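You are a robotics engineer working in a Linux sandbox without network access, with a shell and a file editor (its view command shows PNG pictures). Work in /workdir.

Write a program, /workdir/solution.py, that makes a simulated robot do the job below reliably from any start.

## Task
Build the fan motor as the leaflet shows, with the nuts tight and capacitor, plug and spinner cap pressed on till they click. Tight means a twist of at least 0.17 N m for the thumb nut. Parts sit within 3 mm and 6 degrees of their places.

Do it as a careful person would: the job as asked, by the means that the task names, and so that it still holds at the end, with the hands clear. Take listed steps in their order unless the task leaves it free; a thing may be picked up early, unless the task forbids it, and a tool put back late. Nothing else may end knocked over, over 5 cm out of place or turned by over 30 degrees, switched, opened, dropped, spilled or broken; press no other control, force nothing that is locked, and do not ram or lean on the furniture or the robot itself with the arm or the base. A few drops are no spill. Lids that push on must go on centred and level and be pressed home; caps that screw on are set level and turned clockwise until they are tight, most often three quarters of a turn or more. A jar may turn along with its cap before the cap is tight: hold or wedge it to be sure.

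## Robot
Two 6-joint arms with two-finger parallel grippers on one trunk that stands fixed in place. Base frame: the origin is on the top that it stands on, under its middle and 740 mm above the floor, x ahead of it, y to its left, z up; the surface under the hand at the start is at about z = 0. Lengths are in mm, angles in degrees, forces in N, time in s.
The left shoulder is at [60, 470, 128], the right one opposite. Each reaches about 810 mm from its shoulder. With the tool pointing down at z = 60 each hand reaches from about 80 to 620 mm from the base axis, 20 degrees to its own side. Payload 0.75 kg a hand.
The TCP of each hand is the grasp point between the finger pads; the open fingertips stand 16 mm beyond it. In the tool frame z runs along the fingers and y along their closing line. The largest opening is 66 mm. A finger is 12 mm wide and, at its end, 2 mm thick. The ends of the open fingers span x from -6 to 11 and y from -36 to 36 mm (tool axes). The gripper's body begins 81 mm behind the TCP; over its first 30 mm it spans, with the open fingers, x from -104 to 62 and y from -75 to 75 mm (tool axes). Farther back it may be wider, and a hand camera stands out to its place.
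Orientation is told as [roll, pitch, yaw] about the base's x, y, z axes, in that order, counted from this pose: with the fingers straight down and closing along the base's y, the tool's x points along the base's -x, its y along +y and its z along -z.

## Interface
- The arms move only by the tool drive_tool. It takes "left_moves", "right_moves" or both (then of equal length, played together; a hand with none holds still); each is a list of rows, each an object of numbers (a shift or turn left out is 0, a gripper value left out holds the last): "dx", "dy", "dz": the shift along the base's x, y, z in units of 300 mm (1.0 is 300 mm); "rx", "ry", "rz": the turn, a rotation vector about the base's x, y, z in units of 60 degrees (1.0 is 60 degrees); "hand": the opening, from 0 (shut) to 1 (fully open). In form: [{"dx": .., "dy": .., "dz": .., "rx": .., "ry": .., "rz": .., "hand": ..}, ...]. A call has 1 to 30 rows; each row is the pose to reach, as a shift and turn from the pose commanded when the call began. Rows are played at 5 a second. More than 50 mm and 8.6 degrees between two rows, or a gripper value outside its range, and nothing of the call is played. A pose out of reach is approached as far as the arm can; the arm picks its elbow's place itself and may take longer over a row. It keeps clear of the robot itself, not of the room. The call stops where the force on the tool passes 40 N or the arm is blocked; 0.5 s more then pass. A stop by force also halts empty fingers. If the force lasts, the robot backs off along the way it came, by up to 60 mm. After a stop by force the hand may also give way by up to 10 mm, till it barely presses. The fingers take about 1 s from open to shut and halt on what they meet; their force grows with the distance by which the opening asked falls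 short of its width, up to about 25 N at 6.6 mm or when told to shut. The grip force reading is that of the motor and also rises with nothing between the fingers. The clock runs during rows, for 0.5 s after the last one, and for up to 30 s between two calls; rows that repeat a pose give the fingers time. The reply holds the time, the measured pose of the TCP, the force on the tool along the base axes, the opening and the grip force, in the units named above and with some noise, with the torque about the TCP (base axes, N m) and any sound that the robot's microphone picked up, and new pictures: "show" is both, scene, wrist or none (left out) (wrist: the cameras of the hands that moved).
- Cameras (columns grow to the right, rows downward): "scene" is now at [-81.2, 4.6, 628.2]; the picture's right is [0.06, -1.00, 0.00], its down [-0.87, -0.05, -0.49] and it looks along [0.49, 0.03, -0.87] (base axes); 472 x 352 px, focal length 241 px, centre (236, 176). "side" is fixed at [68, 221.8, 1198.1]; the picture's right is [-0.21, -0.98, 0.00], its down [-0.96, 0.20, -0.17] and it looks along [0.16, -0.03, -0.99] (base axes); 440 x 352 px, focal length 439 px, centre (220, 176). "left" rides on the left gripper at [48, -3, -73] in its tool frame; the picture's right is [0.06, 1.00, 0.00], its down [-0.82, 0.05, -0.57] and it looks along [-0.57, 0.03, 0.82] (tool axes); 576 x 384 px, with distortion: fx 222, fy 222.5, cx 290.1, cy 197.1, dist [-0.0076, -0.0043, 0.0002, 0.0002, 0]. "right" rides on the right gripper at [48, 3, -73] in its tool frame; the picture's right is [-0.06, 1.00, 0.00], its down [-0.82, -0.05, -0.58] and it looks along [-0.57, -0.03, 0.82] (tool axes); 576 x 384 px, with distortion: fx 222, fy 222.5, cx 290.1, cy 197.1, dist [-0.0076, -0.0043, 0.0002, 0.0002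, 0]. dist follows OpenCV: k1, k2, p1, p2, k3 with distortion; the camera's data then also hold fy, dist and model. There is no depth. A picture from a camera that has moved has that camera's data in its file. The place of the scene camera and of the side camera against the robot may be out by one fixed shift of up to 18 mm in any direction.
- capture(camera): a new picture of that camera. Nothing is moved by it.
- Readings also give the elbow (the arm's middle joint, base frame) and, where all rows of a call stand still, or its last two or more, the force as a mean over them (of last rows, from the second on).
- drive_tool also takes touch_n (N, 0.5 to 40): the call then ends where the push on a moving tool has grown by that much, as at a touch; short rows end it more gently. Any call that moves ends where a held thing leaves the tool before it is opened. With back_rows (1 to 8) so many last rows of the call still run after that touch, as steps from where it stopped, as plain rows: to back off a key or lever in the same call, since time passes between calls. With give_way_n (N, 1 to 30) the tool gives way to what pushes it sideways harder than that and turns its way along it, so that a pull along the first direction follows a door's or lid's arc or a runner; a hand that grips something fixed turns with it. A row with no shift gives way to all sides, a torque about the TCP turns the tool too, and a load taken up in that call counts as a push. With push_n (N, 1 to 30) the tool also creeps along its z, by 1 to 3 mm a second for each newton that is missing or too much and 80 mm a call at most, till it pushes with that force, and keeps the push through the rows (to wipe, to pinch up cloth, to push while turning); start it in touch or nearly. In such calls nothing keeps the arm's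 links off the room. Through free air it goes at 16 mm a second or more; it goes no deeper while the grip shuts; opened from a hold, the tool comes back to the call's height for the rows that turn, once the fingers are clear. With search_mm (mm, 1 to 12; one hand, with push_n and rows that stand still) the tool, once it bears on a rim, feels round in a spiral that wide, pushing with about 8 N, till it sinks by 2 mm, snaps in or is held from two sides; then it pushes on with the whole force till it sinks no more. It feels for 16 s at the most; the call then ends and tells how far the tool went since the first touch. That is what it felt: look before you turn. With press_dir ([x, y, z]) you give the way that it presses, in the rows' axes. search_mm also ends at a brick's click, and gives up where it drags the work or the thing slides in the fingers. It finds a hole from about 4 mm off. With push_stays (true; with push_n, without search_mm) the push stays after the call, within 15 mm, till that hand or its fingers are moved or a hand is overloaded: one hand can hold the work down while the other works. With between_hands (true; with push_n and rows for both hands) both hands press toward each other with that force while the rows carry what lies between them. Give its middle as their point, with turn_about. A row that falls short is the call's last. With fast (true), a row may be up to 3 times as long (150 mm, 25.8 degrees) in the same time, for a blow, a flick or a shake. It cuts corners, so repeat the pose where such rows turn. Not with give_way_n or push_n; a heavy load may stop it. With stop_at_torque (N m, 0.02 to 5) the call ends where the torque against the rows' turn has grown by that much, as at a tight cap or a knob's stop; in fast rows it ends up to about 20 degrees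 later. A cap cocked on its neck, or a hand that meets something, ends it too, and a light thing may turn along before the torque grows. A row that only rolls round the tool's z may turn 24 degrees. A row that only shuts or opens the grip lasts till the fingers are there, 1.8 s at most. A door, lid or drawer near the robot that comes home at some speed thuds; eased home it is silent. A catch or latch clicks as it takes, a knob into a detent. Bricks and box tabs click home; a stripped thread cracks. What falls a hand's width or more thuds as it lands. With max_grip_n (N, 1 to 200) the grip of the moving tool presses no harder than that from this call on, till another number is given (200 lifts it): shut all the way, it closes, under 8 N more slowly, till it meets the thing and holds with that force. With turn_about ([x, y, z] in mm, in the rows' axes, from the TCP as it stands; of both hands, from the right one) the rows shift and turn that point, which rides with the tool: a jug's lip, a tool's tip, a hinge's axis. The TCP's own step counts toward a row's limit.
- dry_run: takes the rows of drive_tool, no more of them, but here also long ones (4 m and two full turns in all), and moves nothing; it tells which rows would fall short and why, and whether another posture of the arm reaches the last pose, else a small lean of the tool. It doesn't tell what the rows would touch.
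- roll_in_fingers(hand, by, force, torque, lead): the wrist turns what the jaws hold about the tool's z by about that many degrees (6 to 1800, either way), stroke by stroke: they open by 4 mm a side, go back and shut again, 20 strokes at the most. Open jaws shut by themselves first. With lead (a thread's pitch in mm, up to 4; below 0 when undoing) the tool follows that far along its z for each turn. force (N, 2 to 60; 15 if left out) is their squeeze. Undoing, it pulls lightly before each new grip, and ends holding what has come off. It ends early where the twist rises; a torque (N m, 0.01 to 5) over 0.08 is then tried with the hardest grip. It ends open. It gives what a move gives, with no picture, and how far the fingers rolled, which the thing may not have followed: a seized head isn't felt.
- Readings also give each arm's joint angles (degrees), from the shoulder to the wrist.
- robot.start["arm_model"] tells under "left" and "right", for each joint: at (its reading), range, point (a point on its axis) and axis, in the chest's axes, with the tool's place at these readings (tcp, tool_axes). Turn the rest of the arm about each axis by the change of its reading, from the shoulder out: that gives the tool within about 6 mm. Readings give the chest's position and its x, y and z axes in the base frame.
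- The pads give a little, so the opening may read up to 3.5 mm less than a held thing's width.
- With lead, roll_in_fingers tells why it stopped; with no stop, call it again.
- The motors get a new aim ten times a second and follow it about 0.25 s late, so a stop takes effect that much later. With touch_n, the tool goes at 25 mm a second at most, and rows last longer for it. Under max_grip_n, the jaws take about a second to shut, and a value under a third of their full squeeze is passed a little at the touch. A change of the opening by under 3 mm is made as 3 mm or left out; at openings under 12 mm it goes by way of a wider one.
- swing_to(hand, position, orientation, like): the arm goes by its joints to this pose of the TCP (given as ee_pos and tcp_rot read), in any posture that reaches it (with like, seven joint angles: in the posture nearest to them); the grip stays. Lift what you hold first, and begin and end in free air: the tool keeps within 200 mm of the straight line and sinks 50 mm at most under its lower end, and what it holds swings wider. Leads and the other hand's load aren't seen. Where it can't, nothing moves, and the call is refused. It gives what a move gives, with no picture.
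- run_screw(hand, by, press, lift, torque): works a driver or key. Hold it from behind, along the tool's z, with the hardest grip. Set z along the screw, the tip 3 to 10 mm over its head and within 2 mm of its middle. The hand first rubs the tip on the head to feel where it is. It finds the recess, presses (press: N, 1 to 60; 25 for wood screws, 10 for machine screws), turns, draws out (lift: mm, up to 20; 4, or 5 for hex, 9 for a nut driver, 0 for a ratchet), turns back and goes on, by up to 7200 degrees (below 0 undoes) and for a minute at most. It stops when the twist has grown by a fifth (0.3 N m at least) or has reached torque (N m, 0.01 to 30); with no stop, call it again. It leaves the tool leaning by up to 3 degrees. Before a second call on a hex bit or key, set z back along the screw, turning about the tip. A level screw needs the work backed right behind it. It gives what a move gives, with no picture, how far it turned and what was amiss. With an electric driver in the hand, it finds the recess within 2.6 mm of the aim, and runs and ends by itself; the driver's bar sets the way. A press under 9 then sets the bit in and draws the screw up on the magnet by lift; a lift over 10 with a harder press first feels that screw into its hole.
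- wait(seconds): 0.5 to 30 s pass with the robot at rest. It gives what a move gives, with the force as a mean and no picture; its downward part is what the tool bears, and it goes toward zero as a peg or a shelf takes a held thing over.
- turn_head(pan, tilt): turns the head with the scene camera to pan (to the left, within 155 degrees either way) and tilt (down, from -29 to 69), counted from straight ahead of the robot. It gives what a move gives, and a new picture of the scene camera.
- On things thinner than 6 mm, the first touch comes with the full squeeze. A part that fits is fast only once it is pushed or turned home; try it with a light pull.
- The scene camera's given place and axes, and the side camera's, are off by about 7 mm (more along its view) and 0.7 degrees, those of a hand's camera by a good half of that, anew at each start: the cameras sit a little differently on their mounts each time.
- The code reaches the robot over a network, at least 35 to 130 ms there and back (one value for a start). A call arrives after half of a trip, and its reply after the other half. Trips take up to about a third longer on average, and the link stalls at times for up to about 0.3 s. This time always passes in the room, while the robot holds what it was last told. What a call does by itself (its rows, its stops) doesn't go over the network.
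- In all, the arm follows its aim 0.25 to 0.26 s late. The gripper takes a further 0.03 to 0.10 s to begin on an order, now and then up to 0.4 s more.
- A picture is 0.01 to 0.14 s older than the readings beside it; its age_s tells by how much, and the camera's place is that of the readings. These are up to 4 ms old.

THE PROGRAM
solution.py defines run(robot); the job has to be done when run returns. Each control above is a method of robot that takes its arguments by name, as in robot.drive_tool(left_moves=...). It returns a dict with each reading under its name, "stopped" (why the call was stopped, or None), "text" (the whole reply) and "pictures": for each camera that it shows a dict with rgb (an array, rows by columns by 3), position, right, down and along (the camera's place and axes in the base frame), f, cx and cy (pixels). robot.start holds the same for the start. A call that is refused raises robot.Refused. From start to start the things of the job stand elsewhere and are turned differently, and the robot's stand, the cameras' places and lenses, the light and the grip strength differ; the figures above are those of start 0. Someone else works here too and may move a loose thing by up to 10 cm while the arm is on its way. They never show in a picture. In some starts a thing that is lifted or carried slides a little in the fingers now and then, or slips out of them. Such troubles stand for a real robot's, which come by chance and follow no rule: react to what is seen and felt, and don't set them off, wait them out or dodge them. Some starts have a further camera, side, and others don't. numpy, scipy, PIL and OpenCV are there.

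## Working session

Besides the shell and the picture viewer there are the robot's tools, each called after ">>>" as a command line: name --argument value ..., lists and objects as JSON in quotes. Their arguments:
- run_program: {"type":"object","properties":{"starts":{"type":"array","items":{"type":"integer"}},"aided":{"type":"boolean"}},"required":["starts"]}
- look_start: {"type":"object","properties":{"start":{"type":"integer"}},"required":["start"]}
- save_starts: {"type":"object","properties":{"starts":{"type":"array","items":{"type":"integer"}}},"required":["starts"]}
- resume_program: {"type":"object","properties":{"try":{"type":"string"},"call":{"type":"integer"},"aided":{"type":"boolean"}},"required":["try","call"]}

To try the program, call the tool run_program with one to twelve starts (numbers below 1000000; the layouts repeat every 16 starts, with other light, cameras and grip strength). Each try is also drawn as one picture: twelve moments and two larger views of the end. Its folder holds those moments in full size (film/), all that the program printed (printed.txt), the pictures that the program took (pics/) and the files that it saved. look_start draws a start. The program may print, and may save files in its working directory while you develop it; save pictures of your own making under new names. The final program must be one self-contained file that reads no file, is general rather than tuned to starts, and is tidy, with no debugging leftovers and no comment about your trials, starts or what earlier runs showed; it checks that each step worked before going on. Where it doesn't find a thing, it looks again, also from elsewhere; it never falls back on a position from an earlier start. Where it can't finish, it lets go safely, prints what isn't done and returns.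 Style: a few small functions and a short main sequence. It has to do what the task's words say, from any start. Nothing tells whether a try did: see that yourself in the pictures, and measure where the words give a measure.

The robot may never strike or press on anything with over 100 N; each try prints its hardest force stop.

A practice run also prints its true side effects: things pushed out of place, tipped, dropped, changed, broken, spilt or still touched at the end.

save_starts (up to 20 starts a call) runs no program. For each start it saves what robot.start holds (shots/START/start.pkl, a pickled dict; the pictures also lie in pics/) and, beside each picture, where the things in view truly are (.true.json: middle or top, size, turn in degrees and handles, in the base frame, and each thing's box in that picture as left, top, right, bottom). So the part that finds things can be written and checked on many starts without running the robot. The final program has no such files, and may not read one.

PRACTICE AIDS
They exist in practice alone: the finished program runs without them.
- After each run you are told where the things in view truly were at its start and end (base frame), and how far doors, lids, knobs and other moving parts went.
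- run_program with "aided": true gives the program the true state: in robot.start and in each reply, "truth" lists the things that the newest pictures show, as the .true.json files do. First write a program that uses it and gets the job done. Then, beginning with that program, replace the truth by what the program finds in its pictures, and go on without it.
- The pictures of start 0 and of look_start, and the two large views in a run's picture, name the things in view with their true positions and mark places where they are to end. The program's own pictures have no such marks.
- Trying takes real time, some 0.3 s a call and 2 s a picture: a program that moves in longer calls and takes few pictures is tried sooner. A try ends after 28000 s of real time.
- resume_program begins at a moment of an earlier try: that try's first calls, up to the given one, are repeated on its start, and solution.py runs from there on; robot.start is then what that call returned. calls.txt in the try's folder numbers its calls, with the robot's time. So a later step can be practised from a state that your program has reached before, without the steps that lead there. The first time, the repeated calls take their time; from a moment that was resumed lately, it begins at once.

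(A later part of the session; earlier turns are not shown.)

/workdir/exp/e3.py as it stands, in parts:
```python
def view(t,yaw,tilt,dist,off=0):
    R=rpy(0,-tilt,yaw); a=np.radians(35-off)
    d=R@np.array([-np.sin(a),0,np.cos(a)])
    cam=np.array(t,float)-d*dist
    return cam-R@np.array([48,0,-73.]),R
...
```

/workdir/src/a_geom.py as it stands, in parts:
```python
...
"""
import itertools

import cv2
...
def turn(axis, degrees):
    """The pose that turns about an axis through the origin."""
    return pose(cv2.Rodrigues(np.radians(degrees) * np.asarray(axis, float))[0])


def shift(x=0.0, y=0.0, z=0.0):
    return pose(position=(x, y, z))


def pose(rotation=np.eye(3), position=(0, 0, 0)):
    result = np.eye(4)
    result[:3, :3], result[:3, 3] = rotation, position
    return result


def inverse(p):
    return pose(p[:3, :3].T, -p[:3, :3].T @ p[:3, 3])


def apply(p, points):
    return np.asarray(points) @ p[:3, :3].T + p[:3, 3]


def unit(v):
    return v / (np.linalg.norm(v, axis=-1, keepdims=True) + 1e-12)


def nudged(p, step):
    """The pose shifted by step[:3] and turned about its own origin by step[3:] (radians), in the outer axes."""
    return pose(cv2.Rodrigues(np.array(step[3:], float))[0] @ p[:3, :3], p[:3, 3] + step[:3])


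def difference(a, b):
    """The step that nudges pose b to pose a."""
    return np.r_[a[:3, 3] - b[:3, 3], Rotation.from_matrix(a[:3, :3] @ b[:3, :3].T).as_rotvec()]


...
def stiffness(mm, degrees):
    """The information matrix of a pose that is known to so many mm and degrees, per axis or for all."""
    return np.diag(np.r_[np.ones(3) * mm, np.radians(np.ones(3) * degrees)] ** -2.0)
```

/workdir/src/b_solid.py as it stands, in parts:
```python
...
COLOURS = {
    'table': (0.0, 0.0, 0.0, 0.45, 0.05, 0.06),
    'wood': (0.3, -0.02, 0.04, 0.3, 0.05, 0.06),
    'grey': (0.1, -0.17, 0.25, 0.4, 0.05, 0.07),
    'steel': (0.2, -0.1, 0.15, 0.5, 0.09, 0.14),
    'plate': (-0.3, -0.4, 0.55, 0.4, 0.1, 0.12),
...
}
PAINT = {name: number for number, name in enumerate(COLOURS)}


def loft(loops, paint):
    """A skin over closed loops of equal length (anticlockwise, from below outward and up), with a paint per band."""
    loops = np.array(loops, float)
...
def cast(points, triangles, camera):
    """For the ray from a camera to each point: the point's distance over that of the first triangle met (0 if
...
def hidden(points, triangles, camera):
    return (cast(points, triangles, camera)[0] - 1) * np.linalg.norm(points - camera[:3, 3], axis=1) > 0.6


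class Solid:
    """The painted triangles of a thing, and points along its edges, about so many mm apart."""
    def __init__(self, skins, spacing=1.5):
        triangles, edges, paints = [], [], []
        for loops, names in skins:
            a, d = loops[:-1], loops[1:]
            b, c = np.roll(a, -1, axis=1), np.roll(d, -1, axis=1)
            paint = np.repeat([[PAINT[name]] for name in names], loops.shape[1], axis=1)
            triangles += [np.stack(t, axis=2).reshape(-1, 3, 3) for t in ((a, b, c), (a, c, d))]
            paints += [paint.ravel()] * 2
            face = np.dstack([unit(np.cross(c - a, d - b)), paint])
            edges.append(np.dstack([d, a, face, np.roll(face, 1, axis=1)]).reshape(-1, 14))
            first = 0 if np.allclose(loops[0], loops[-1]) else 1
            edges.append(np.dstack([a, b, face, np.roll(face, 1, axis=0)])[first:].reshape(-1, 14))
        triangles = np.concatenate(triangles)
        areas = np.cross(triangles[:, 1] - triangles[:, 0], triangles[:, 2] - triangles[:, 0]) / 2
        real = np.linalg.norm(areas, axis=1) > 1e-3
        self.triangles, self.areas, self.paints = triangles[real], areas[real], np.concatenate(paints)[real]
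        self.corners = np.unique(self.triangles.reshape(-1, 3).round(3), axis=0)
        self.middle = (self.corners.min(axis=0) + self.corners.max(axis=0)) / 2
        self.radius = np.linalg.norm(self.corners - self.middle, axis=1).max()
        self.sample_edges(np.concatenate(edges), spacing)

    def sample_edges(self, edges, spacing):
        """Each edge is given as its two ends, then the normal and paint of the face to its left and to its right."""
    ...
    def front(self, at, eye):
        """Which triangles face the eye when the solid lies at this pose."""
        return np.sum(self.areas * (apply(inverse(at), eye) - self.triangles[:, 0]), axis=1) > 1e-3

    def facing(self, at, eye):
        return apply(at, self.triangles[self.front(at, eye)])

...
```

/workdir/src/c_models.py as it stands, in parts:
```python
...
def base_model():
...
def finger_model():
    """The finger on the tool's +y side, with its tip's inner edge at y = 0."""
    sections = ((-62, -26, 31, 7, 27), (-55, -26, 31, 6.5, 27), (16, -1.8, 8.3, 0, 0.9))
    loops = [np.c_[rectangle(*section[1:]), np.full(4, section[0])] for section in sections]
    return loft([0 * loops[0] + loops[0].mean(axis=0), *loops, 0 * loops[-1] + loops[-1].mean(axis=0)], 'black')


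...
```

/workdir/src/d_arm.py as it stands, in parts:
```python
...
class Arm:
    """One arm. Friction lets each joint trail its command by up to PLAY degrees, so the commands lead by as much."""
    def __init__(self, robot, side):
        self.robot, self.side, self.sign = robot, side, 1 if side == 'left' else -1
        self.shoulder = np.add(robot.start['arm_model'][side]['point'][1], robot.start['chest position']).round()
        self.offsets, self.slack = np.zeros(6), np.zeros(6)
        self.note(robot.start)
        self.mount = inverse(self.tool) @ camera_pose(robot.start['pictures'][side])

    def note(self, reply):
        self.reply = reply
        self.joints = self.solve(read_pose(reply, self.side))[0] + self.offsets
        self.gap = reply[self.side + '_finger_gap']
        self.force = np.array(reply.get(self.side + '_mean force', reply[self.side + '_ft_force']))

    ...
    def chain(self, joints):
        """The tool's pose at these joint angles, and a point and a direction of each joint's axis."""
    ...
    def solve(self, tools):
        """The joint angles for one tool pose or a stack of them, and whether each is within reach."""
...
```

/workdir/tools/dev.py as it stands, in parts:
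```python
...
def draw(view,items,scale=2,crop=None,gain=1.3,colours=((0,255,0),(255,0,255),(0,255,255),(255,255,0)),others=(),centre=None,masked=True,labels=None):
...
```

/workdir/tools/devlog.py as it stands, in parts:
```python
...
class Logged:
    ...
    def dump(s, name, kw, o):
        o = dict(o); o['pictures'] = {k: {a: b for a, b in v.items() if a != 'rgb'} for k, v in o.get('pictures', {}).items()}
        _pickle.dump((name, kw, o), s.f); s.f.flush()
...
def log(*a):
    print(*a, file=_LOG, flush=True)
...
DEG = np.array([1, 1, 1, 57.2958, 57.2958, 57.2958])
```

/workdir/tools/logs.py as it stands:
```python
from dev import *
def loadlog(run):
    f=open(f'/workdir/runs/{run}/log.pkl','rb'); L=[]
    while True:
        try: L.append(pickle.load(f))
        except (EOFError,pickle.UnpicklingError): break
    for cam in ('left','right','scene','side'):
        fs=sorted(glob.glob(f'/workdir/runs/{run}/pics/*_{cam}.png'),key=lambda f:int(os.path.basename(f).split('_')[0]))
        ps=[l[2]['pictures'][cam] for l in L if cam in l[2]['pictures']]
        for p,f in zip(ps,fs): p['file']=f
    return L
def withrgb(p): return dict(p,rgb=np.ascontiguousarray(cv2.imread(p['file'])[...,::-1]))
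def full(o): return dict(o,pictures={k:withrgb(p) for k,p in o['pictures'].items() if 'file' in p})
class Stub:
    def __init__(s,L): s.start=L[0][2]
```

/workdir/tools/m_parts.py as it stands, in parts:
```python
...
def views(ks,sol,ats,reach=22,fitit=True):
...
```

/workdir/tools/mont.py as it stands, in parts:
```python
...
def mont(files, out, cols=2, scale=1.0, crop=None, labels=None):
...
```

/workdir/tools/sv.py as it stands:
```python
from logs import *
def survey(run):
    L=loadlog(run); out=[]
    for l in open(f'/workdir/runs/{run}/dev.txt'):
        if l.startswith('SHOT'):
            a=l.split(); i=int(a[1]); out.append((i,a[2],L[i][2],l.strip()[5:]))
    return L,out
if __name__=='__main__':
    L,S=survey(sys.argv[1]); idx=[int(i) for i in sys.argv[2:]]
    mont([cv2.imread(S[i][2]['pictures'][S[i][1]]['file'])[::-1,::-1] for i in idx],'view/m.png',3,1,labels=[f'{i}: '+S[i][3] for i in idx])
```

View /workdir/view/m.png

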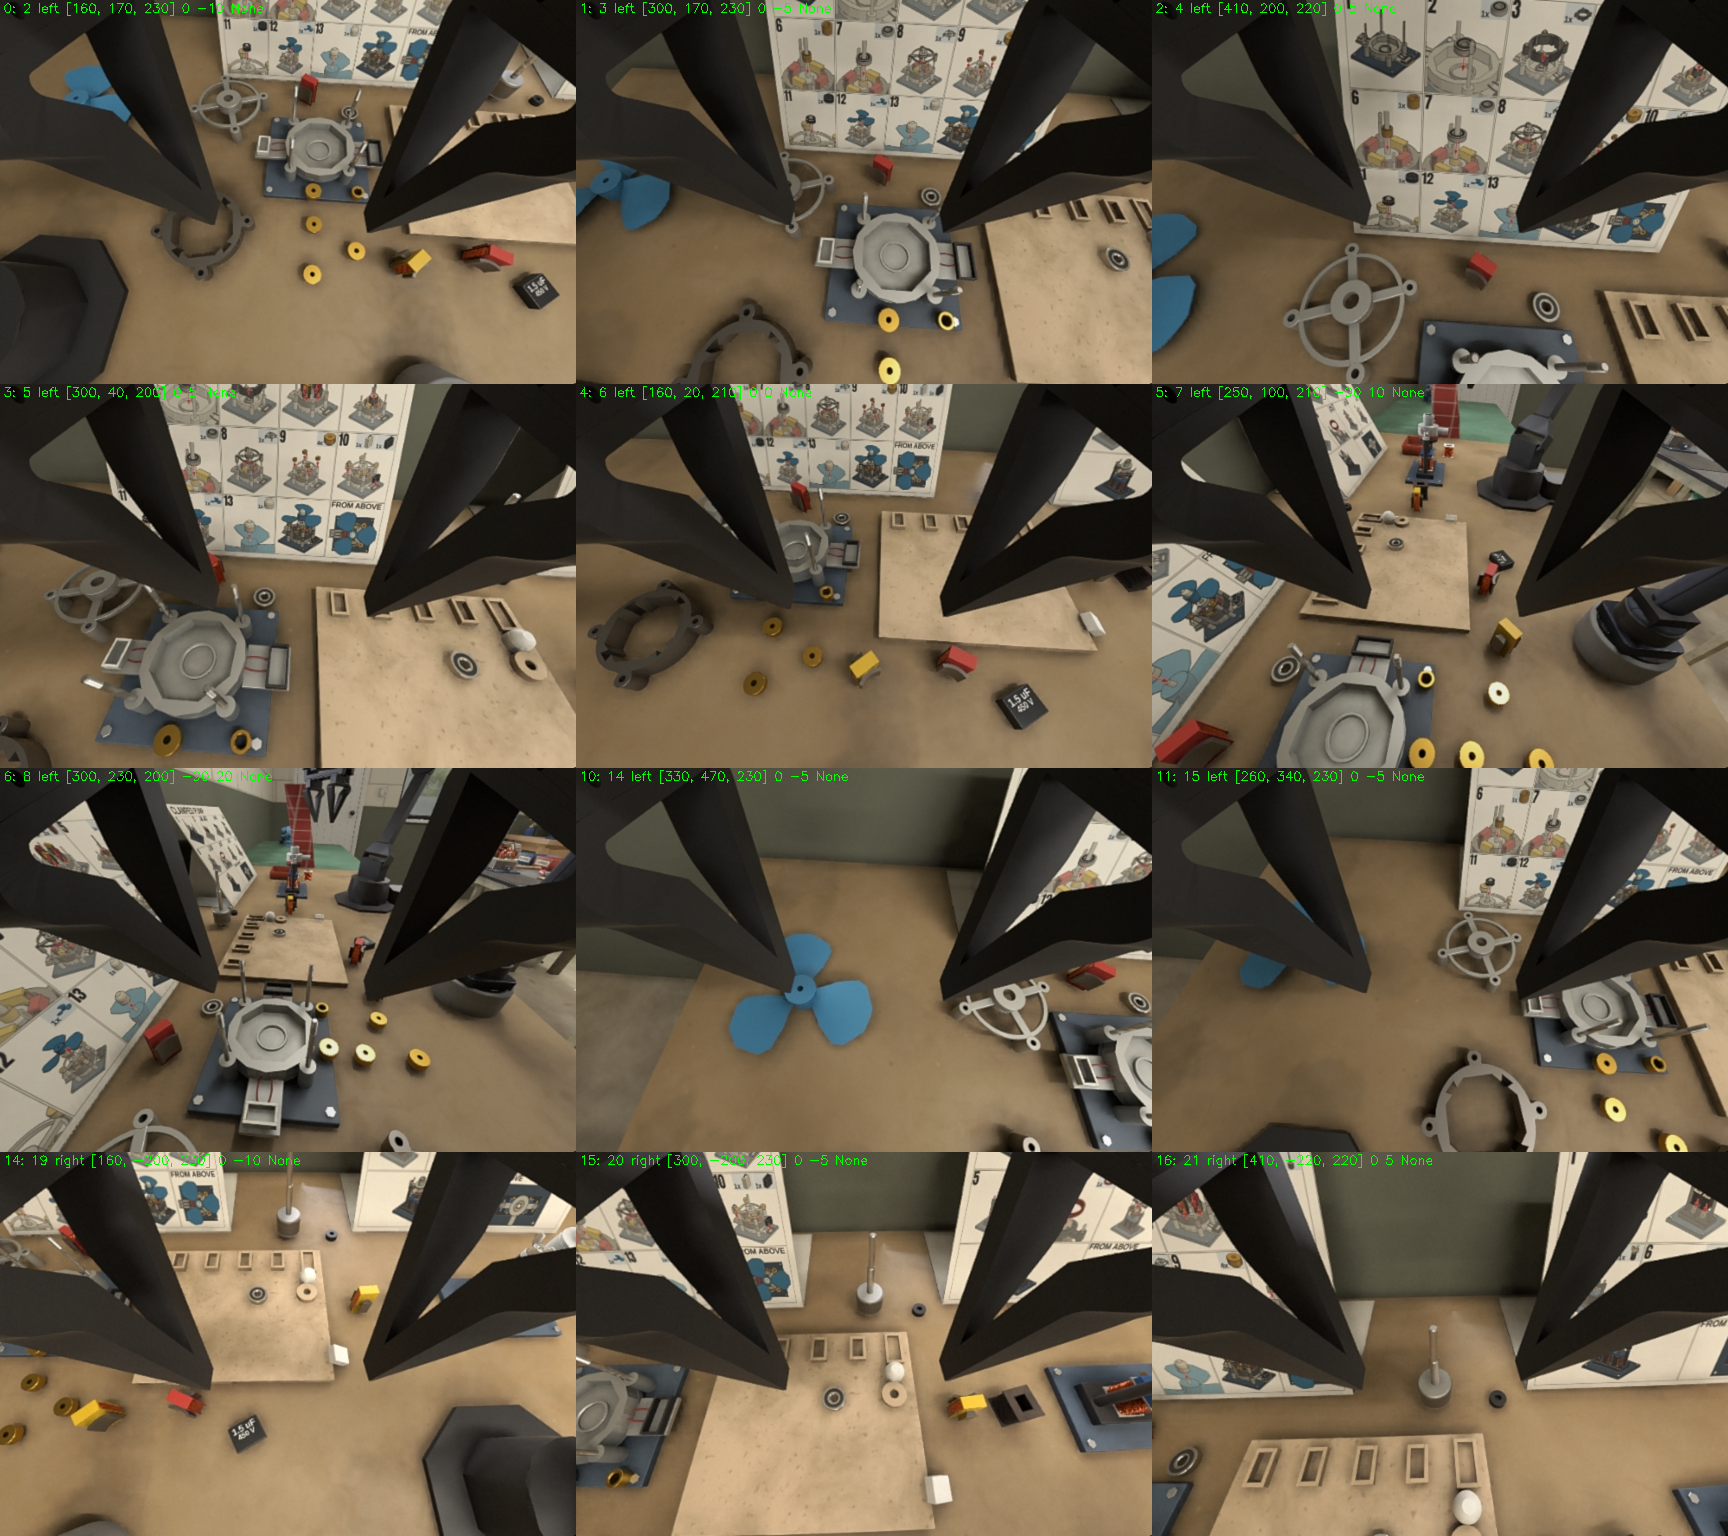

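```bash
cd /workdir; python3 - <<'E'
import re
s=open('src/a_geom.py').read()
s=s.replace('''def pose(rotation=np.eye(3), position=(0, 0, 0)):
    result = np.eye(4)
    result[:3, :3], result[:3, 3] = rotation, position
    return result
''','''def pose(rotation=np.eye(3), position=(0, 0, 0)):
    """One pose, or a stack of them."""
    result = np.zeros(np.broadcast_shapes(np.shape(rotation)[:-2], np.shape(position)[:-1]) + (4, 4))
    result[..., :3, :3], result[..., :3, 3], result[..., 3, 3] = rotation, position, 1
    return result
''')
s=s.replace('''    return np.asarray(points) @ p[:3, :3].T + p[:3, 3]
''','''    """Points moved by a pose, or by each pose of a stack."""
    moved = np.asarray(points) @ np.swapaxes(p[..., :3, :3], -1, -2)
    return moved + (p[..., None, :3, 3] if moved.ndim == p.ndim > 2 else p[..., :3, 3])
''')
s+='''

def aimed(eye, target):
    """A pose at the eye with its z toward the target."""
    along = unit(target - eye)
    right = unit(np.cross(along, np.eye(3)[np.abs(along).argmin()]))
    return pose(np.c_[right, np.cross(along, right), along], eye)


def spread_directions(count):
    z = (np.arange(count) + 0.5) * 2 / count - 1
    angle = np.arange(count) * np.pi * (3 - np.sqrt(5))
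    return np.c_[np.c_[np.cos(angle), np.sin(angle)] * np.sqrt(1 - z * z)[:, None], z]
'''
open('src/a_geom.py','w').write(s)
s=open('src/b_solid.py').read()
s=s.replace('''PAINT = {name: number for number, name in enumerate(COLOURS)}
''','''PAINT = {name: number for number, name in enumerate(COLOURS)}
DIRECTIONS = spread_directions(140)
SKETCH = 64
RANDOM = np.random.default_rng(0)
''')
s=s.replace('''        self.sample_edges(np.concatenate(edges), spacing)
''','''        self.sample_edges(np.concatenate(edges), spacing)
        self.sketches = {}
''')
s+='''
    def scatter(self, weights, count):
        """Points on the triangles, as many on each as its weight asks, and the triangle of each."""
        which = evenly(weights, count)
        return np.einsum('ni,nij->nj', RANDOM.dirichlet([1, 1, 1], count), self.triangles[which]), which

    def sketch(self, direction):
        """What shows from one of the DIRECTIONS: points on edges, their tangents, points on faces, the paints of
        these, then the length of the edges and the area of the faces."""
        if direction not in self.sketches:
            toward = DIRECTIONS[direction]
            camera = aimed(self.middle + toward * (150 + self.radius), self.middle)
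            index, paints = self.outline(np.eye(4), camera)
            lengths = np.linalg.norm(np.cross(self.tangents[index], toward), axis=1)
            lengths *= np.where(paints[:, 0] == paints[:, 1], 0.5, 1)
            index = index[evenly(lengths, SKETCH)]
            areas = (self.areas @ toward).clip(0)
            spots, which = self.scatter(areas, 3 * SKETCH)
            seen = ~hidden(spots, self.facing(np.eye(4), camera[:3, 3]), camera)
            kept = evenly(seen, SKETCH)
            self.sketches[direction] = (np.float32([self.points[index], self.tangents[index], spots[kept]]),
                                        self.paints[which[kept]], (lengths.sum(), areas.sum() * seen.mean()))
        return self.sketches[direction]


def evenly(weights, count):
    """So many indices, each about as often as its weight asks."""
    total = np.cumsum(weights)
    return np.searchsorted(total, (np.arange(count) + 0.5) / count * total[-1])
'''
open('src/b_solid.py','w').write(s)
E
cat > src/e_view.py <<'E'


# ---------------------------------------------------------------- pictures

PAINT_MEANS, PAINT_SPREADS = np.split(np.array(list(COLOURS.values()), np.float32), 2, axis=1)
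TO_COLOUR = np.array([[1 / 3, 1, 0], [1 / 3, -1, -1], [1 / 3, 0, 1]], np.float32)


def likeness(colours, paints):
    """From 0 to 1, how well colours agree with paints."""
    off = (colours - PAINT_MEANS[paints]) / PAINT_SPREADS[paints]
    return (1 + np.einsum('...i,...i', off, off) / 9) ** -4


def lens(focal, x, y, fy=None):
    return np.array([(focal, 0, x), (0, fy or focal, y), (0, 0, 1.0)])


class View:
    """A hand camera's picture, with the camera's pose and the part of the picture that the hand leaves free."""

    def __init__(self, arm, picture):
        self.arm, self.read, self.gap = arm, arm.joints - arm.offsets, arm.gap
        self.lens = lens(picture['f'], picture['cx'], picture['cy'], picture.get('fy'))
        rgb = np.ascontiguousarray(picture['rgb'])
        self.image = cv2.GaussianBlur(cv2.undistort(rgb, self.lens, np.float64(picture.get('dist', [0] * 5))), (0, 0), 0.5)
        self.place()
        self.table = self.table_colour(arm.white)

    def place(self):
        self.tool = self.arm.chain(self.read + self.arm.offsets)[0]
        self.at = self.tool @ self.arm.mount
        self.free = np.ones(self.image.shape[:2], np.uint8)
        for finger in finger_corners(self.gap):
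            pixels = np.rint(self.project(apply(self.tool, finger))).astype(np.int32)
            cv2.fillConvexPoly(self.free, cv2.convexHull(pixels), 0)
        self.free = cv2.erode(self.free, np.ones((7, 7), np.uint8), borderValue=0)

    def table_colour(self, white):
        """The commonest colour at the table's level is the table's; a hue known before narrows the choice."""
        below = self.at[:3, 3] * [1, 1, 0] + np.mgrid[-200:200:5, -200:200:5, :1].reshape(3, -1).T
        below = below[self.shows(below) & (below[:, 0] > 50) & (below[:, 0] < 500)]
        colours = np.log(self.sample(self.project(np.r_[below, [self.at[:3, 3]]])[None])[0] + np.float32(10)) @ TO_COLOUR
        warm = (colours[:, 1] - colours[:, 2] > 0.15) & (colours[:, 1] - colours[:, 2] < 0.8)
        near = warm if white is None else np.linalg.norm(colours[:, 1:] - white[1:], axis=1) < 0.08
        return np.percentile(colours[near], 45, axis=0).astype(np.float32) if near.sum() > 50 or white is None else white

    def colours(self, rgb):
        return np.log(rgb + np.float32(10)) @ TO_COLOUR - self.table

    def project(self, points):
        pixels = apply(inverse(self.at), points) @ self.lens.T
        return pixels[..., :2] / np.maximum(pixels[..., 2:], 1e-3)

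    def sample(self, pixels, image=None):
        """The picture, or a map of the same size, at pixels given as rows by columns by 2."""
        pixels = pixels.clip(-9, 9999).astype(np.float32)
        return cv2.remap(self.image if image is None else image, pixels, None, cv2.INTER_LINEAR)

    def shows(self, points):
        return self.sample(self.project(points)[None], self.free)[0] > 0 if len(points) else np.zeros(0, bool)

    def outline(self, solid, at, others=(), masked=True):
        index, paints = solid.outline(at, self.at, others)
        points = apply(at, solid.points[index])
        seen = self.shows(points) if masked else np.all(np.abs(self.project(points) / self.lens[:2, 2] - 1) < 0.93, axis=1)
        return index[seen], paints[seen]

    def lines(self, points, tangents):
        """Where pieces of edge lie in the picture, the direction to their left, and their length."""
        pixels = self.project(points)
        along = self.project(points + tangents) - pixels
        return pixels, unit(along)[:, ::-1] * [1, -1], np.linalg.norm(along, axis=1)

    def match(self, pixels, normals, paints, spread):
        """How far to its left each piece of edge is found in the picture, and from 0 to 1 how surely."""
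        taps = np.arange(-np.ceil(2.5 * spread) - 2, np.ceil(2.5 * spread) + 2.1, 0.5, dtype=np.float32)
        across = pixels[:, None] + taps[:, None] * normals[:, None]
        beside = 0.8 * normals[:, None, ::-1] * [1, -1]
        profile = (self.sample(across + beside).astype(np.float32) + self.sample(across - beside)) / 2
        slope = profile[:, 5:-1] - profile[:, 1:-5]
        slope = np.sqrt(np.einsum('...i,...i', slope, slope) / 12)
        before, here, after = slope[:, :-2], slope[:, 1:-1], slope[:, 2:]
        row, tap = np.nonzero((here > before) & (here >= after))
        before, here, after = before[row, tap], here[row, tap], after[row, tap]
        offset = taps[tap + 4] + 0.25 * (before - after) / (before - 2 * here + after)
        weight = here ** 2 / (here ** 2 + 16) * np.exp(-0.5 * (offset / spread) ** 2)
        for paint, side in ((paints[row, 0], tap + 7), (paints[row, 1], tap + 1)):
            weight *= np.where(paint < 0, 1, 0.4 + 0.6 * np.sqrt(likeness(self.colours(profile[row, side]), paint)))
        best, order = np.zeros((2, len(pixels))), weight.argsort()
        best[:, row[order]] = offset[order], weight[order]
        return best

    def equations(self, solid, at, outline, spread):
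        """The normal equations for the step that nudges a solid onto its edges, and the length of edge that was
        found and that was sought."""
        index, paints = outline
        if not len(index):
            return np.zeros((6, 6)), np.zeros(6), np.zeros(2)
        points = apply(at, solid.points[index])
        pixels, normals, length = self.lines(points, solid.tangents[index] @ at[:3, :3].T)
        offset, weight = self.match(pixels, normals, paints, spread)
        local = apply(inverse(self.at), points)
        pull = normals * self.lens[0, 0] / local[:, 2:]
        pull = np.c_[pull, -np.sum(pull * local[:, :2], axis=1) / local[:, 2]] @ self.at[:3, :3].T
        slopes = np.c_[pull, np.cross(points - at[:3, 3], pull)]
        weighted = slopes.T * weight * length.clip(0, 3) / (3 * spread ** 2)
        return weighted @ slopes, weighted @ offset, np.array([weight @ length, length.sum()])


Fit = collections.namedtuple('Fit', 'at information share length')


def fit(solid, views, expected, prior, others=(), spreads=(2.5, 2, 1.5, 1.2, 1, 0.8, 0.8), masked=True):
    """Fits a solid to its edges. Gives its pose as the last view has it (the views' places disagree a little),
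    what the pictures tell of that, the share of its edges that was found, and their length in pixels."""
    spring = stiffness(0.8, 0.3) * (1 if len(views) > 1 else 1e6)
    at, own = expected, [expected] * len(views)
    for number, spread in enumerate(spreads):
        if number % 4 == 0:
            outlines = [view.outline(solid, place, others, masked) for view, place in zip(views, own)]
        terms = [view.equations(solid, place, outline, spread) for view, place, outline in zip(views, own, outlines)]
        gives = [np.linalg.inv(matrix + spring) for matrix, _, _ in terms]
        pulls = [vector + matrix @ difference(place, at) for (matrix, vector, _), place in zip(terms, own)]
        information = sum(spring @ give @ matrix for give, (matrix, _, _) in zip(gives, terms))
        pull = sum(spring @ give @ pull for give, pull in zip(gives, pulls)) + prior @ difference(expected, at)
        step = np.linalg.solve(information + prior, pull)
        own = [nudged(at, give @ (pull + spring @ step)) for give, pull in zip(gives, pulls)]
        at = nudged(at, step)
    found, sought = sum(lengths for _, _, lengths in terms)
    return Fit(own[-1], information, found / (sought + 1e-9), sought)


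class Patch:
    """A view turned toward a spot and scaled to a thing's radius, as maps of how much each pixel speaks for an edge
    in each of 8 directions and for each paint. Known things in front of the spot leave it blank."""
    SIZE = 100

    def __init__(self, view, spot, radius, known=()):
        camera, size = aimed(view.at[:3, 3], spot), self.SIZE
        distance = np.linalg.norm(spot - camera[:3, 3])
        self.pixel = (radius + 5) / 34
        own = lens(distance / self.pixel, size / 2 - 0.5, size / 2 - 0.5)
        self.eye, self.projection = camera[:3, 3], own @ inverse(camera)[:3]
        warp = own @ camera[:3, :3].T @ view.at[:3, :3] @ np.linalg.inv(view.lens)
        rgb = cv2.warpPerspective(view.image, lens(2, 0.5, 0.5) @ warp, (2 * size, 2 * size))
        rgb = cv2.resize(np.float32(rgb), (size, size), interpolation=cv2.INTER_AREA)
        behind, covered = self.scenery(camera, own, distance, radius, known)
        self.free = cv2.erode(cv2.warpPerspective(view.free, warp, (size, size)) * ~covered, None, borderValue=0)
        density = likeness(view.colours(rgb), np.arange(len(PAINT))[:, None, None]) / PAINT_SPREADS.prod(1)[:, None, None]
        expected = np.take_along_axis(density, behind[None], 0)[0] + 0.15 * density[:2].sum(0) + 0.1 * density.mean(0)
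        paints = np.log((density + 0.5) / (expected + 0.5)).clip(-2, 2) / 2
        self.maps = np.float32(np.r_[self.edges(rgb, distance / view.lens[0, 0]), paints] * self.free).ravel()

    def scenery(self, camera, own, distance, radius, known):
        """The paint that known things show at each pixel, and where they stand in front of the spot."""
        grid = np.stack([*np.mgrid[0.5:self.SIZE:2, 0.5:self.SIZE:2][::-1], np.ones((self.SIZE // 2,) * 2)], -1)
        points = apply(camera, grid.reshape(-1, 3) @ np.linalg.inv(own).T * distance)
        fronts = [solid.front(at, self.eye) for solid, at in known]
        triangles = [apply(at, solid.triangles[front]) for (solid, at), front in zip(known, fronts)]
        paints = np.concatenate([solid.paints[front] for (solid, _), front in zip(known, fronts)] + [[0]])
        ratio, which = cast(points, np.concatenate(triangles + [np.zeros((0, 3, 3))]), camera)
        maps = np.where(ratio > 0, paints[which], 0), ratio > distance / (distance - radius)
        return [m.reshape(grid.shape[:2]).repeat(2, 0).repeat(2, 1) for m in maps]

    def edges(self, rgb, source_pixel):
        gx, gy = (cv2.Sobel(rgb, -1, dx, 1 - dx) * max(source_pixel / self.pixel, 1) / 8 for dx in (1, 0))
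        xx, xy, yy = (np.einsum('ijk,ijk->ij', a, b) / 3 for a, b in ((gx, gx), (gx, gy), (gy, gy)))
        maps = []
        for angle in np.arange(8) * np.pi / 8:
            c, s = np.float32([np.cos(angle), np.sin(angle)])
            across = (xx * s * s - 2 * xy * c * s + yy * c * c) / (xx + yy + 1e-3)
            maps.append(cv2.GaussianBlur(cv2.dilate(across ** 4 * (xx + yy) / (xx + yy + 30), None), (0, 0), 1) - 0.45)
        return maps

    def score(self, solid, poses):
        """How much speaks for a solid at each of a stack of poses: by its edges, by its paints; and how much might."""
        toward = np.einsum('nij,ni->nj', poses[:, :3, :3], self.eye - apply(poses, solid.middle))
        directions, which = np.unique((toward @ DIRECTIONS.T).argmax(axis=1), return_inverse=True)
        points, paints, sizes = (np.array(column)[which] for column in zip(*map(solid.sketch, directions)))
        projection = np.float32(self.projection @ poses)
        local = projection[:, None, :, :3] @ np.swapaxes(points, 2, 3)
        spots = local[:, ::2] + projection[:, None, :, 3:]
        spots = spots[:, :, :2] / spots[:, :, 2:]
        along = local[:, 1, :2] - spots[:, 0] * local[:, 1, 2:]
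        bins = np.rint(np.arctan2(along[:, 1], along[:, 0]) * (8 / np.pi)).astype(np.int32) % 8
        spots = (spots + 0.5).clip(0, self.SIZE - 1).astype(np.int32)
        cells = spots[:, :, 1] * self.SIZE + spots[:, :, 0]
        sizes = sizes / [self.pixel, 8 * self.pixel ** 2]
        found = self.maps[np.stack([bins, 8 + paints], axis=1) * self.SIZE ** 2 + cells].mean(axis=2) * sizes
        return np.c_[found, np.sum(self.free.ravel()[cells].mean(axis=2) * sizes, axis=1)]


def climb(solid, patches, poses, rounds, settle):
    """Random search from a stack of poses. Each round keeps so many, tries so many shaken copies of each, and
    shakes by so many mm and degrees. Gives the poses that are left, the best first."""
    def rate(poses):
        return sum(patch.score(solid, poses)[:, :2].sum(axis=1) for patch in patches)
    scores = rate(poses)
    for keep, copies, mm, degrees in rounds:
        kept = poses[np.argsort(-scores)[:keep]]
        steps = RANDOM.normal(size=(len(kept), copies, 6)) * np.r_[np.ones(3) * mm, np.radians(np.ones(3) * degrees)]
        steps[:, 0] = 0
        steps, parents = steps.reshape(-1, 6), kept.repeat(copies, axis=0)
        rotations = Rotation.from_rotvec(steps[:, 3:]).as_matrix() @ parents[:, :3, :3]
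        tried = settle(pose(rotations, apply(parents, solid.middle) + steps[:, :3] - rotations @ solid.middle))
        scores = rate(tried).reshape(len(kept), copies)
        poses, scores = tried[np.arange(len(kept)) * copies + scores.argmax(axis=1)], scores.max(axis=1)
    return poses[np.argsort(-scores)]
E
python3 - <<'E'
s=open('/workdir/src/a_geom.py').read().replace('import itertools\n','import collections\nimport itertools\n'); open('/workdir/src/a_geom.py','w').write(s)
s=open('/workdir/src/c_models.py').read()
s+='''

def finger_corners(gap):
    corners = finger_model()[0][0].reshape(-1, 3) + gap / 2 * Y
    return corners, corners * [1, -1, 1]
'''
open('/workdir/src/c_models.py','w').write(s)
s=open('/workdir/src/d_arm.py').read().replace("self.offsets, self.slack = np.zeros(6), np.zeros(6)","self.offsets, self.slack, self.white = np.zeros(6), np.zeros(6), None"); open('/workdir/src/d_arm.py','w').write(s)
s=open('/workdir/tools/sv.py').read().replace("if __name__","""def views(run):
    L,S=survey(run); arms={h:Arm(Stub(L),h) for h in ('left','right')}; V=[]
    for i,h,o,t in S:
        arms[h].note(o); V.append(View(arms[h],withrgb(o['pictures'][h])))
    for h,a in arms.items():
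        a.white=np.median([v.table for v in V if v.arm is a],axis=0)
    for v in V: v.table=v.table_colour(v.arm.white)
    return arms,V
if __name__"""); open('/workdir/tools/sv.py','w').write(s)
E
cat > tools/t2.py <<'E'
from sv import *
BASE=Solid(base_model(),3)
ims=[]
for st in (0,1,2,4,5,6,7,8):
    arms,V=views(f'006_start{st}'); v=V[1]
    t=time.time()
    g=np.mgrid[100:500:3,-50:400:3,15:16].transpose(1,2,3,0)[:,:,0]*1.0
    c=v.colours(v.sample(v.project(g))); d=likeness(c,np.arange(len(PAINT))[:,None,None])/PAINT_SPREADS.prod(1)[:,None,None]
    h=d[PAINT['plate']]/d.sum(0)*v.sample(v.project(g),v.free); h=cv2.GaussianBlur(np.float32(h),(0,0),20); spot=g[np.unravel_index(h.argmax(),h.shape)]*[1,1,0]
    P=[Patch(v,spot+BASE.middle,BASE.radius)]
    poses=np.array([shift(*(spot+[x,y,0]))@turn(Z,a) for x in range(-48,49,8) for y in range(-48,49,8) for a in range(0,360,15)])
    poses=climb(BASE,P,poses,[(40,20,(4,4,0),(0,0,5)),(10,40,2,1.5),(4,60,1.5,1)],lambda p:p)
    F=[fit(BASE,[v],p,stiffness(10,4),spreads=(4,3,3,2.5,2,1.5,1.2,1,.8,.8)) for p in (poses[0],poses[0]@turn(Z,180))]
    print(st,spot,[(difference(f.at,np.eye(4))*DEG,round(f.share,2)) for f in F],P[0].score(BASE,np.array([f.at for f in F])).ravel(),'%.1f'%(time.time()-t))
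    ims.append(draw(v,[(BASE,F[0].at)],scale=2,crop=200))
mont(ims,'view/m.png',4)
E
python3 tools/t2.py
```

```text
0 [310. 178.   0.] [(array([324.13, 133.28,  -3.6 ,  -1.23,  -1.68, 179.43]), np.float64(0.39)), (array([323.9 , 133.56,  -2.78,   1.24,  -0.66,  -0.48]), np.float64(0.5))] [232.71 112.9  931.72 211.82 124.86 878.81] 0.8
1 [295. 166.   0.] [(array([ 317.4 ,  125.61,    0.5 ,   -1.61,   -1.02, -178.16]), np.float64(0.39)), (array([317.18, 125.88,   1.31,  -0.46,   1.13,   1.7 ]), np.float64(0.49))] [256.31 136.24 924.97 215.35 149.2  878.81] 0.5
2 [499.  67.   0.] [(array([540.97,  67.26,  -9.79,  -3.24,   1.72, -92.55]), np.float64(0.16)), (array([538.3 ,  72.15,  -6.51,   2.28,   1.19,  87.  ]), np.float64(0.16))] [109.53  52.36 718.31  77.76  60.86 795.43] 0.7
4 [295. 199.   0.] [(array([317.48, 166.49,   5.85,  -2.62,   2.64, 178.36]), np.float64(0.43)), (array([317.48, 166.5 ,   5.66,  -1.7 ,  -1.69,  -1.61]), np.float64(0.53))] [208.22 144.3  884.   244.73 154.22 951.35] 0.5
5 [499. 175.   0.] [(array([551.52, 174.19,  -8.78,   3.33,   0.17,  80.43]), np.float64(0.21)), (array([553.19, 173.95,  -9.99,   0.47,   2.93, -98.95]), np.float64(0.2))] [ 76.36   2.94 795.8   79.69 -12.88 841.5 ] 0.5
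6 [301. 172.   0.] [(array([325.16, 132.93,  -1.74,  -0.92,  -1.59, 177.1 ]), np.float64(0.35)), (array([325.07, 133.23,  -1.06,   1.39,  -0.76,  -2.98]), np.float64(0.45))] [222.95 132.07 912.99 205.16 149.05 878.81] 0.5
7 [295. 157.   0.] [(array([ 324.55,  121.92,    0.5 ,    3.51,   -1.1 , -178.55]), np.float64(0.4)), (array([324.37, 122.18,   1.11,  -0.52,  -2.18,   1.34]), np.float64(0.49))] [249.01 138.83 909.61 209.35 139.44 864.14] 0.5
8 [322. 190.   0.] [(array([368.72, 178.83,  -4.3 ,  -1.53,  -0.02, 178.89]), np.float64(0.42)), (array([368.8 , 179.01,  -4.54,   0.17,  -0.98,  -1.09]), np.float64(0.48))] [183.99 162.18 933.79 193.89 121.89 891.37] 0.5
```

View /workdir/view/m.png

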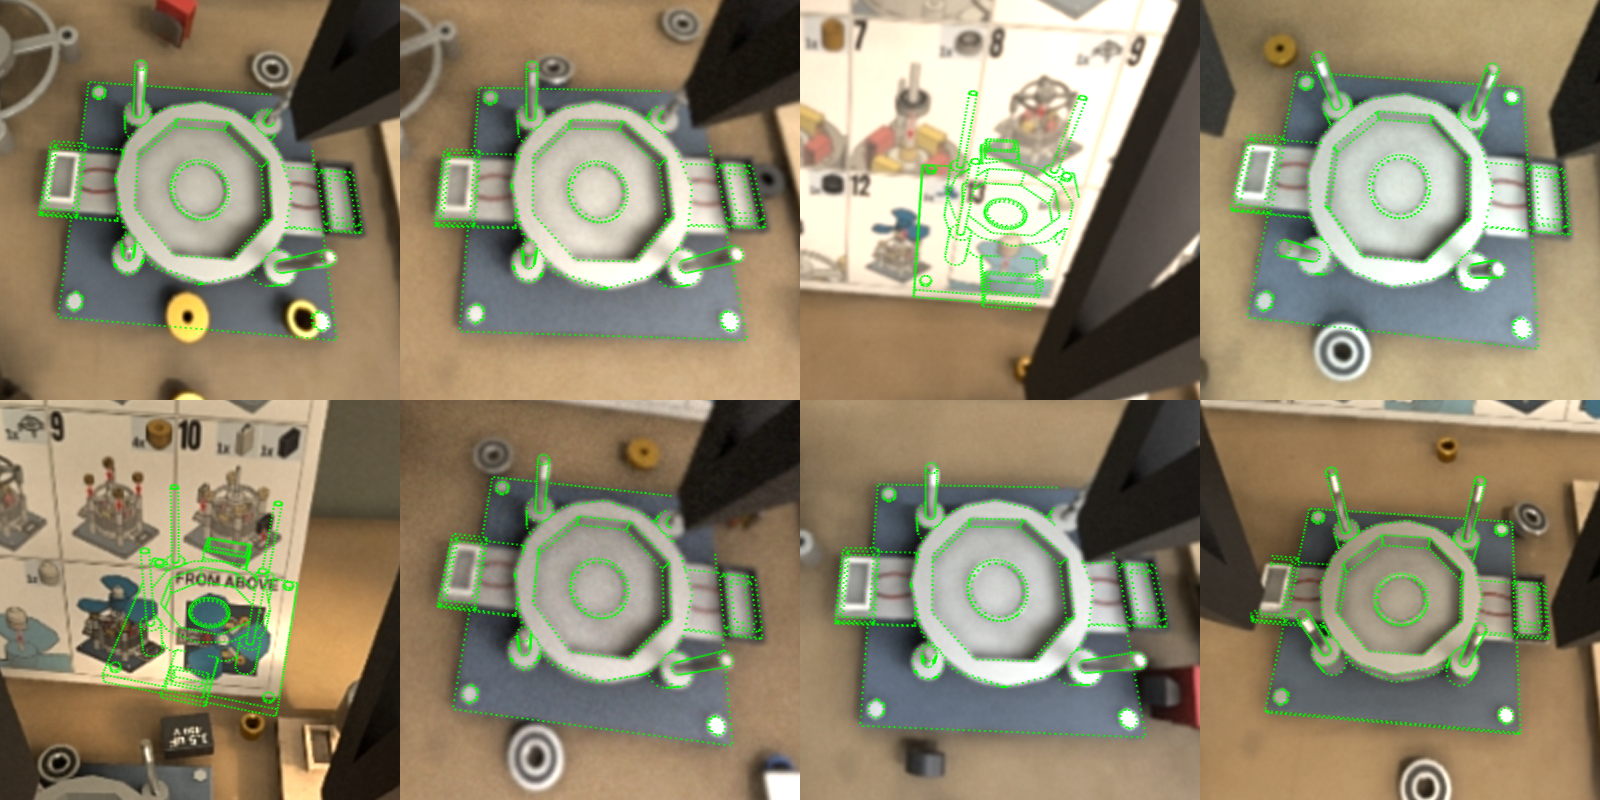

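```bash
cd /workdir; cat > tools/cal0.py <<'E'
from sv import *
from scipy.optimize import least_squares
BASE=Solid(base_model(),3)
def findbase(v):
    g=np.mgrid[100:460:4,-50:400:4,15:16].transpose(1,2,3,0)[:,:,0]*1.0
    c=v.colours(v.sample(v.project(g))); d=likeness(c,np.arange(len(PAINT))[:,None,None])/PAINT_SPREADS.prod(1)[:,None,None]
    h=(d[PAINT['plate']]+d[PAINT['grey']])/d.sum(0)*v.sample(v.project(g),v.free); h=cv2.GaussianBlur(np.float32(h),(0,0),12,borderType=cv2.BORDER_CONSTANT); F=[]
    for k in range(3):
        spot=g[np.unravel_index(h.argmax(),h.shape)]*[1,1,0]; h[np.linalg.norm(g-spot,axis=2)<100]=0
        P=[Patch(v,spot+BASE.middle,BASE.radius)]
        poses=np.array([shift(*(spot+[x,y,0]))@turn(Z,a) for x in range(-48,49,8) for y in range(-48,49,8) for a in range(0,360,15)])
        poses=climb(BASE,P,poses,[(40,20,(4,4,0),(0,0,5)),(10,40,2,1.5),(4,60,1.5,1)],lambda p:p)
        F+=[fit(BASE,[v],p,stiffness(10,4),spreads=(4,3,3,2.5,2,1.5,1.2,1,.8,.8)) for p in (poses[0],poses[0]@turn(Z,180))]
    return max(F,key=lambda f:f.share)
def lock(v,B,wide):
    best=B
    if wide:
        P=[Patch(v,apply(B,BASE.middle),BASE.radius)]
        best=climb(BASE,P,np.array([shift(x,y)@B for x in range(-24,25,6) for y in range(-24,25,6)]),[(10,30,3,2),(4,60,1.5,1)],lambda p:p)[0]
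    return fit(BASE,[v],best,stiffness(10,4),spreads=(4,3,3,2.5,2,1.5,1.2,1,.8,.8))
def calib(arm,obs,B,fixed=False,scale=False):
    m0=arm.mount0
    def unpack(x): return x[:6],m0@nudged(np.eye(4),x[6:12]),shift(x[12],x[13])@turn(Z,x[14])
    x0=np.r_[np.zeros(12),B[:2,3],np.degrees(np.arctan2(B[1,0],B[0,0])),0]
    sd=np.r_[.5,.5,.5,2,2,2,[3]*3,np.radians([.5]*3),[.3,.3,.1] if fixed else [50,50,20],.02 if scale else 1e-5]
    W=[np.linalg.cholesky(np.linalg.inv(np.linalg.inv(f.information+stiffness(50,20))+np.linalg.inv(stiffness(.3,.15)))).T for v,rel,f in obs]
    def res(x,raw=False):
        o,m,b=unpack(x); R=[]
        for (v,rel,f),w in zip(obs,W):
            rel=rel.copy(); rel[:3,3]*=1+x[15]
            d=difference(arm.chain(v.read+o)[0]@m@rel,b); R.append(d*DEG if raw else w@d)
        return np.array(R) if raw else np.r_[np.ravel(R),(x-x0)/sd]
    r=least_squares(res,x0,loss='soft_l1',f_scale=2,x_scale=sd.clip(0,3)); arm.offsets,arm.mount,b=unpack(r.x)
    return b,r.x,res(r.x,True)
def do(st,scale=False,verbose=True):
    arms,V=views(f'006_start{st}'); f=findbase(V[1]); B=f.at
    for h in ('left','right'):
        a=arms[h]; a.mount0=a.mount; obs=[]; VV=[v for v in V if v.arm is a]
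        order=sorted(VV,key=lambda v:-v.shows(apply(B,BASE.points)).mean()/np.linalg.norm(v.at[:3,3]-B[:3,3]))
        for v in order:
            v.place()
            if v.shows(apply(B,BASE.points)).mean()<.45: continue
            f=lock(v,B,len(obs)<2)
            if f.share>.33: obs.append((v,inverse(v.at)@f.at,f)); b,x,R=calib(a,obs,B,h=='right',scale); B=b if h=='left' else B
        if verbose: print(st,h,len(obs),'dq',x[:6],'mount',x[6:12]*DEG,'B',x[12:15],'sc %.3f'%x[15],'rms',np.sqrt((R**2).mean(0)),'share',np.mean([o[2].share for o in obs]).round(2))
    for v in V: v.place()
    return arms,V,B
if __name__=='__main__':
    out={}
    for st in (0,1,2,4,5,6,7,8):
        arms,V,B=do(st,len(sys.argv)>1); out[st]=({h:(a.offsets,a.mount) for h,a in arms.items()},B)
    if len(sys.argv)==1: pickle.dump(out,open('view/cal0.pkl','wb'))
E
time python3 tools/cal0.py; python3 tools/cal0.py s | cut -c1-8,100-
```

```text
0 left 12 dq [-0.02 -0.07 -0.22  1.29 -0.36  0.04] mount [ 2.96 -0.41 -0.65 -0.04  0.02 -0.07] B [318.37 126.89  -0.34] sc -0.000 rms [0.4  0.38 0.44 0.19 0.22 0.06] share 0.46
0 right 5 dq [-0.27 -0.43  0.64  0.51 -0.11 -1.63] mount [ 2.33 -1.01  2.44 -0.19 -0.14 -0.29] B [318.49 127.11  -0.3 ] sc -0.000 rms [0.15 0.49 0.34 0.15 0.12 0.07] share 0.42
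1 left 12 dq [ 0.02  0.18 -0.42 -1.17 -0.   -1.48] mount [ 3.16 -2.37  0.82  0.09  0.13  0.12] B [322.23 132.22   0.25] sc -0.000 rms [0.43 0.53 0.65 0.18 0.25 0.07] share 0.43
1 right 6 dq [ 0.91 -0.18  0.06 -0.8  -2.9  -3.48] mount [-3.99  2.23  5.36 -0.18  0.02 -0.1 ] B [322.39 132.34   0.36] sc -0.000 rms [0.3  0.38 0.31 0.23 0.07 0.09] share 0.44
2 left 12 dq [-0.01 -0.14 -0.5   3.04  1.83  1.21] mount [ 1.76  1.11 -1.19  0.12  0.05 -0.1 ] B [257.57  73.34  -1.03] sc -0.000 rms [0.3  0.51 0.49 0.28 0.3  0.07] share 0.45
2 right 8 dq [ 1.62 -1.05  1.49 -1.43 -1.19  0.23] mount [ 1.   -1.44 -6.15  0.2  -0.31 -0.23] B [258.2   78.59   0.49] sc -0.000 rms [0.51 1.12 0.62 0.58 0.33 0.22] share 0.42
4 left 12 dq [ 0.01  0.17 -0.12  0.48  2.34  1.47] mount [ 0.15  2.19  7.27 -0.06  0.05 -0.07] B [309.64 178.12  -0.22] sc -0.000 rms [0.37 0.52 0.77 0.3  0.19 0.09] share 0.46
4 right 5 dq [ 1.01 -0.57  0.16 -0.83  0.16  3.02] mount [-2.1  -3.91  2.55 -0.52 -0.25  0.07] B [309.88 178.27   0.22] sc -0.000 rms [0.56 0.61 0.23 0.15 0.13 0.16] share 0.38
5 left 11 dq [ 0.02 -0.11 -0.18  1.83 -0.07 -2.35] mount [-3.99  0.23 -2.64  0.54  0.02  0.27] B [316.   226.16  -0.64] sc -0.000 rms [0.39 0.55 0.58 0.98 0.16 0.38] share 0.45
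5 right 1 dq [ 0.78  0.3   0.06 -2.72 -1.05  0.2 ] mount [ 2.9   0.19  2.35  0.11 -0.26 -0.24] B [316.02 226.14  -0.63] sc 0.000 rms [0.01 0.03 0.02 0.05 0.09 0.06] share 0.39
6 left 12 dq [-0.01  0.05 -0.19  1.43  0.09  2.36] mount [ 1.66 -2.63 -1.4   0.14 -0.26 -0.41] B [315.76 126.43  -0.47] sc -0.000 rms [0.5  0.45 0.71 0.16 0.29 0.11] share 0.4
6 right 5 dq [-0.51 -1.4   2.17  1.81 -1.3  -0.65] mount [ 2.39  1.27 -1.4  -0.39  0.11 -0.03] B [316.01 126.75  -0.26] sc -0.000 rms [0.3  1.24 0.56 0.73 0.1  0.21] share 0.41
7 left 11 dq [ 0.    0.12 -0.22  1.1   1.72 -1.53] mount [ 2.54  2.52  2.6   0.33 -0.    0.04] B [310.97 127.04  -0.31] sc -0.000 rms [0.38 0.41 0.5  0.22 0.24 0.09] share 0.45
7 right 6 dq [ 0.22 -0.98  1.14  0.89 -0.31  0.07] mount [-1.21 -1.1  -8.81 -0.39  0.18  0.17] B [311.34 127.65  -0.08] sc -0.000 rms [0.62 1.   0.97 0.26 0.22 0.12] share 0.41
8 left 8 dq [ 0.    0.12 -0.46  1.08  0.64  0.83] mount [-0.82  6.23 -1.    0.04  0.25  0.14] B [366.27 177.39  -0.39] sc -0.000 rms [0.19 0.11 0.3  0.08 0.15 0.06] share 0.47
8 right 5 dq [ 0.14 -1.72  1.82  0.92 -1.89 -2.65] mount [ 0.17 -0.86 -3.09 -0.05  0.12 -0.09] B [366.54 177.7   -0.19] sc -0.000 rms [0.84 0.52 0.55 0.11 0.33 0.1 ] share 0.41
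0 left 117.8  127.05  -0.35] sc -0.002 rms [0.41 0.26 0.39 0.18 0.25 0.06] share 0.46
0 right 17.88 127.19  -0.31] sc -0.006 rms [0.15 0.45 0.38 0.13 0.44 0.17] share 0.41
1 left 121.56 132.47   0.24] sc -0.003 rms [0.42 0.44 0.59 0.18 0.25 0.07] share 0.43
1 right 21.76 132.53   0.5 ] sc -0.003 rms [0.16 0.62 0.72 0.48 0.19 0.36] share 0.43
2 left 156.79  74.02  -1.03] sc -0.004 rms [0.22 0.38 0.39 0.27 0.22 0.06] share 0.45
2 right 57.41  77.16   0.84] sc -0.011 rms [0.59 0.63 0.35 0.4  0.4  0.11] share 0.43
4 left 1178.21  -0.22] sc -0.003 rms [0.28 0.38 0.69 0.29 0.22 0.08] share 0.46
4 right 09.11 178.23  -0.03] sc -0.012 rms [0.47 0.15 0.29 0.09 0.12 0.24] share 0.38
5 left 115.39 226.18  -0.65] sc -0.005 rms [0.18 0.25 0.41 0.32 0.13 0.06] share 0.45
5 right 15.42 226.16  -0.61] sc 0.013 rms [0.05 0.16 0.16 0.07 0.08 0.11] share 0.37
6 left 115.01 126.78  -0.46] sc -0.004 rms [0.41 0.28 0.63 0.16 0.31 0.11] share 0.4
6 right 15.2  127.06  -0.36] sc -0.009 rms [0.31 0.24 0.64 0.36 0.46 0.21] share 0.41
7 left 110.6  127.19  -0.31] sc -0.002 rms [0.34 0.35 0.46 0.23 0.25 0.09] share 0.45
7 right 10.92 127.52   0.08] sc -0.011 rms [0.43 0.4  0.44 0.34 0.23 0.15] share 0.41
8 left 86.19 177.43  -0.39] sc -0.001 rms [0.17 0.11 0.3  0.09 0.15 0.06] share 0.47
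8 right 66.4  177.59  -0.11] sc -0.013 rms [0.47 0.44 0.75 0.17 0.3  0.1 ] share 0.41
real	2m41.461s
user	2m39.973s
sys	0m1.392s
```

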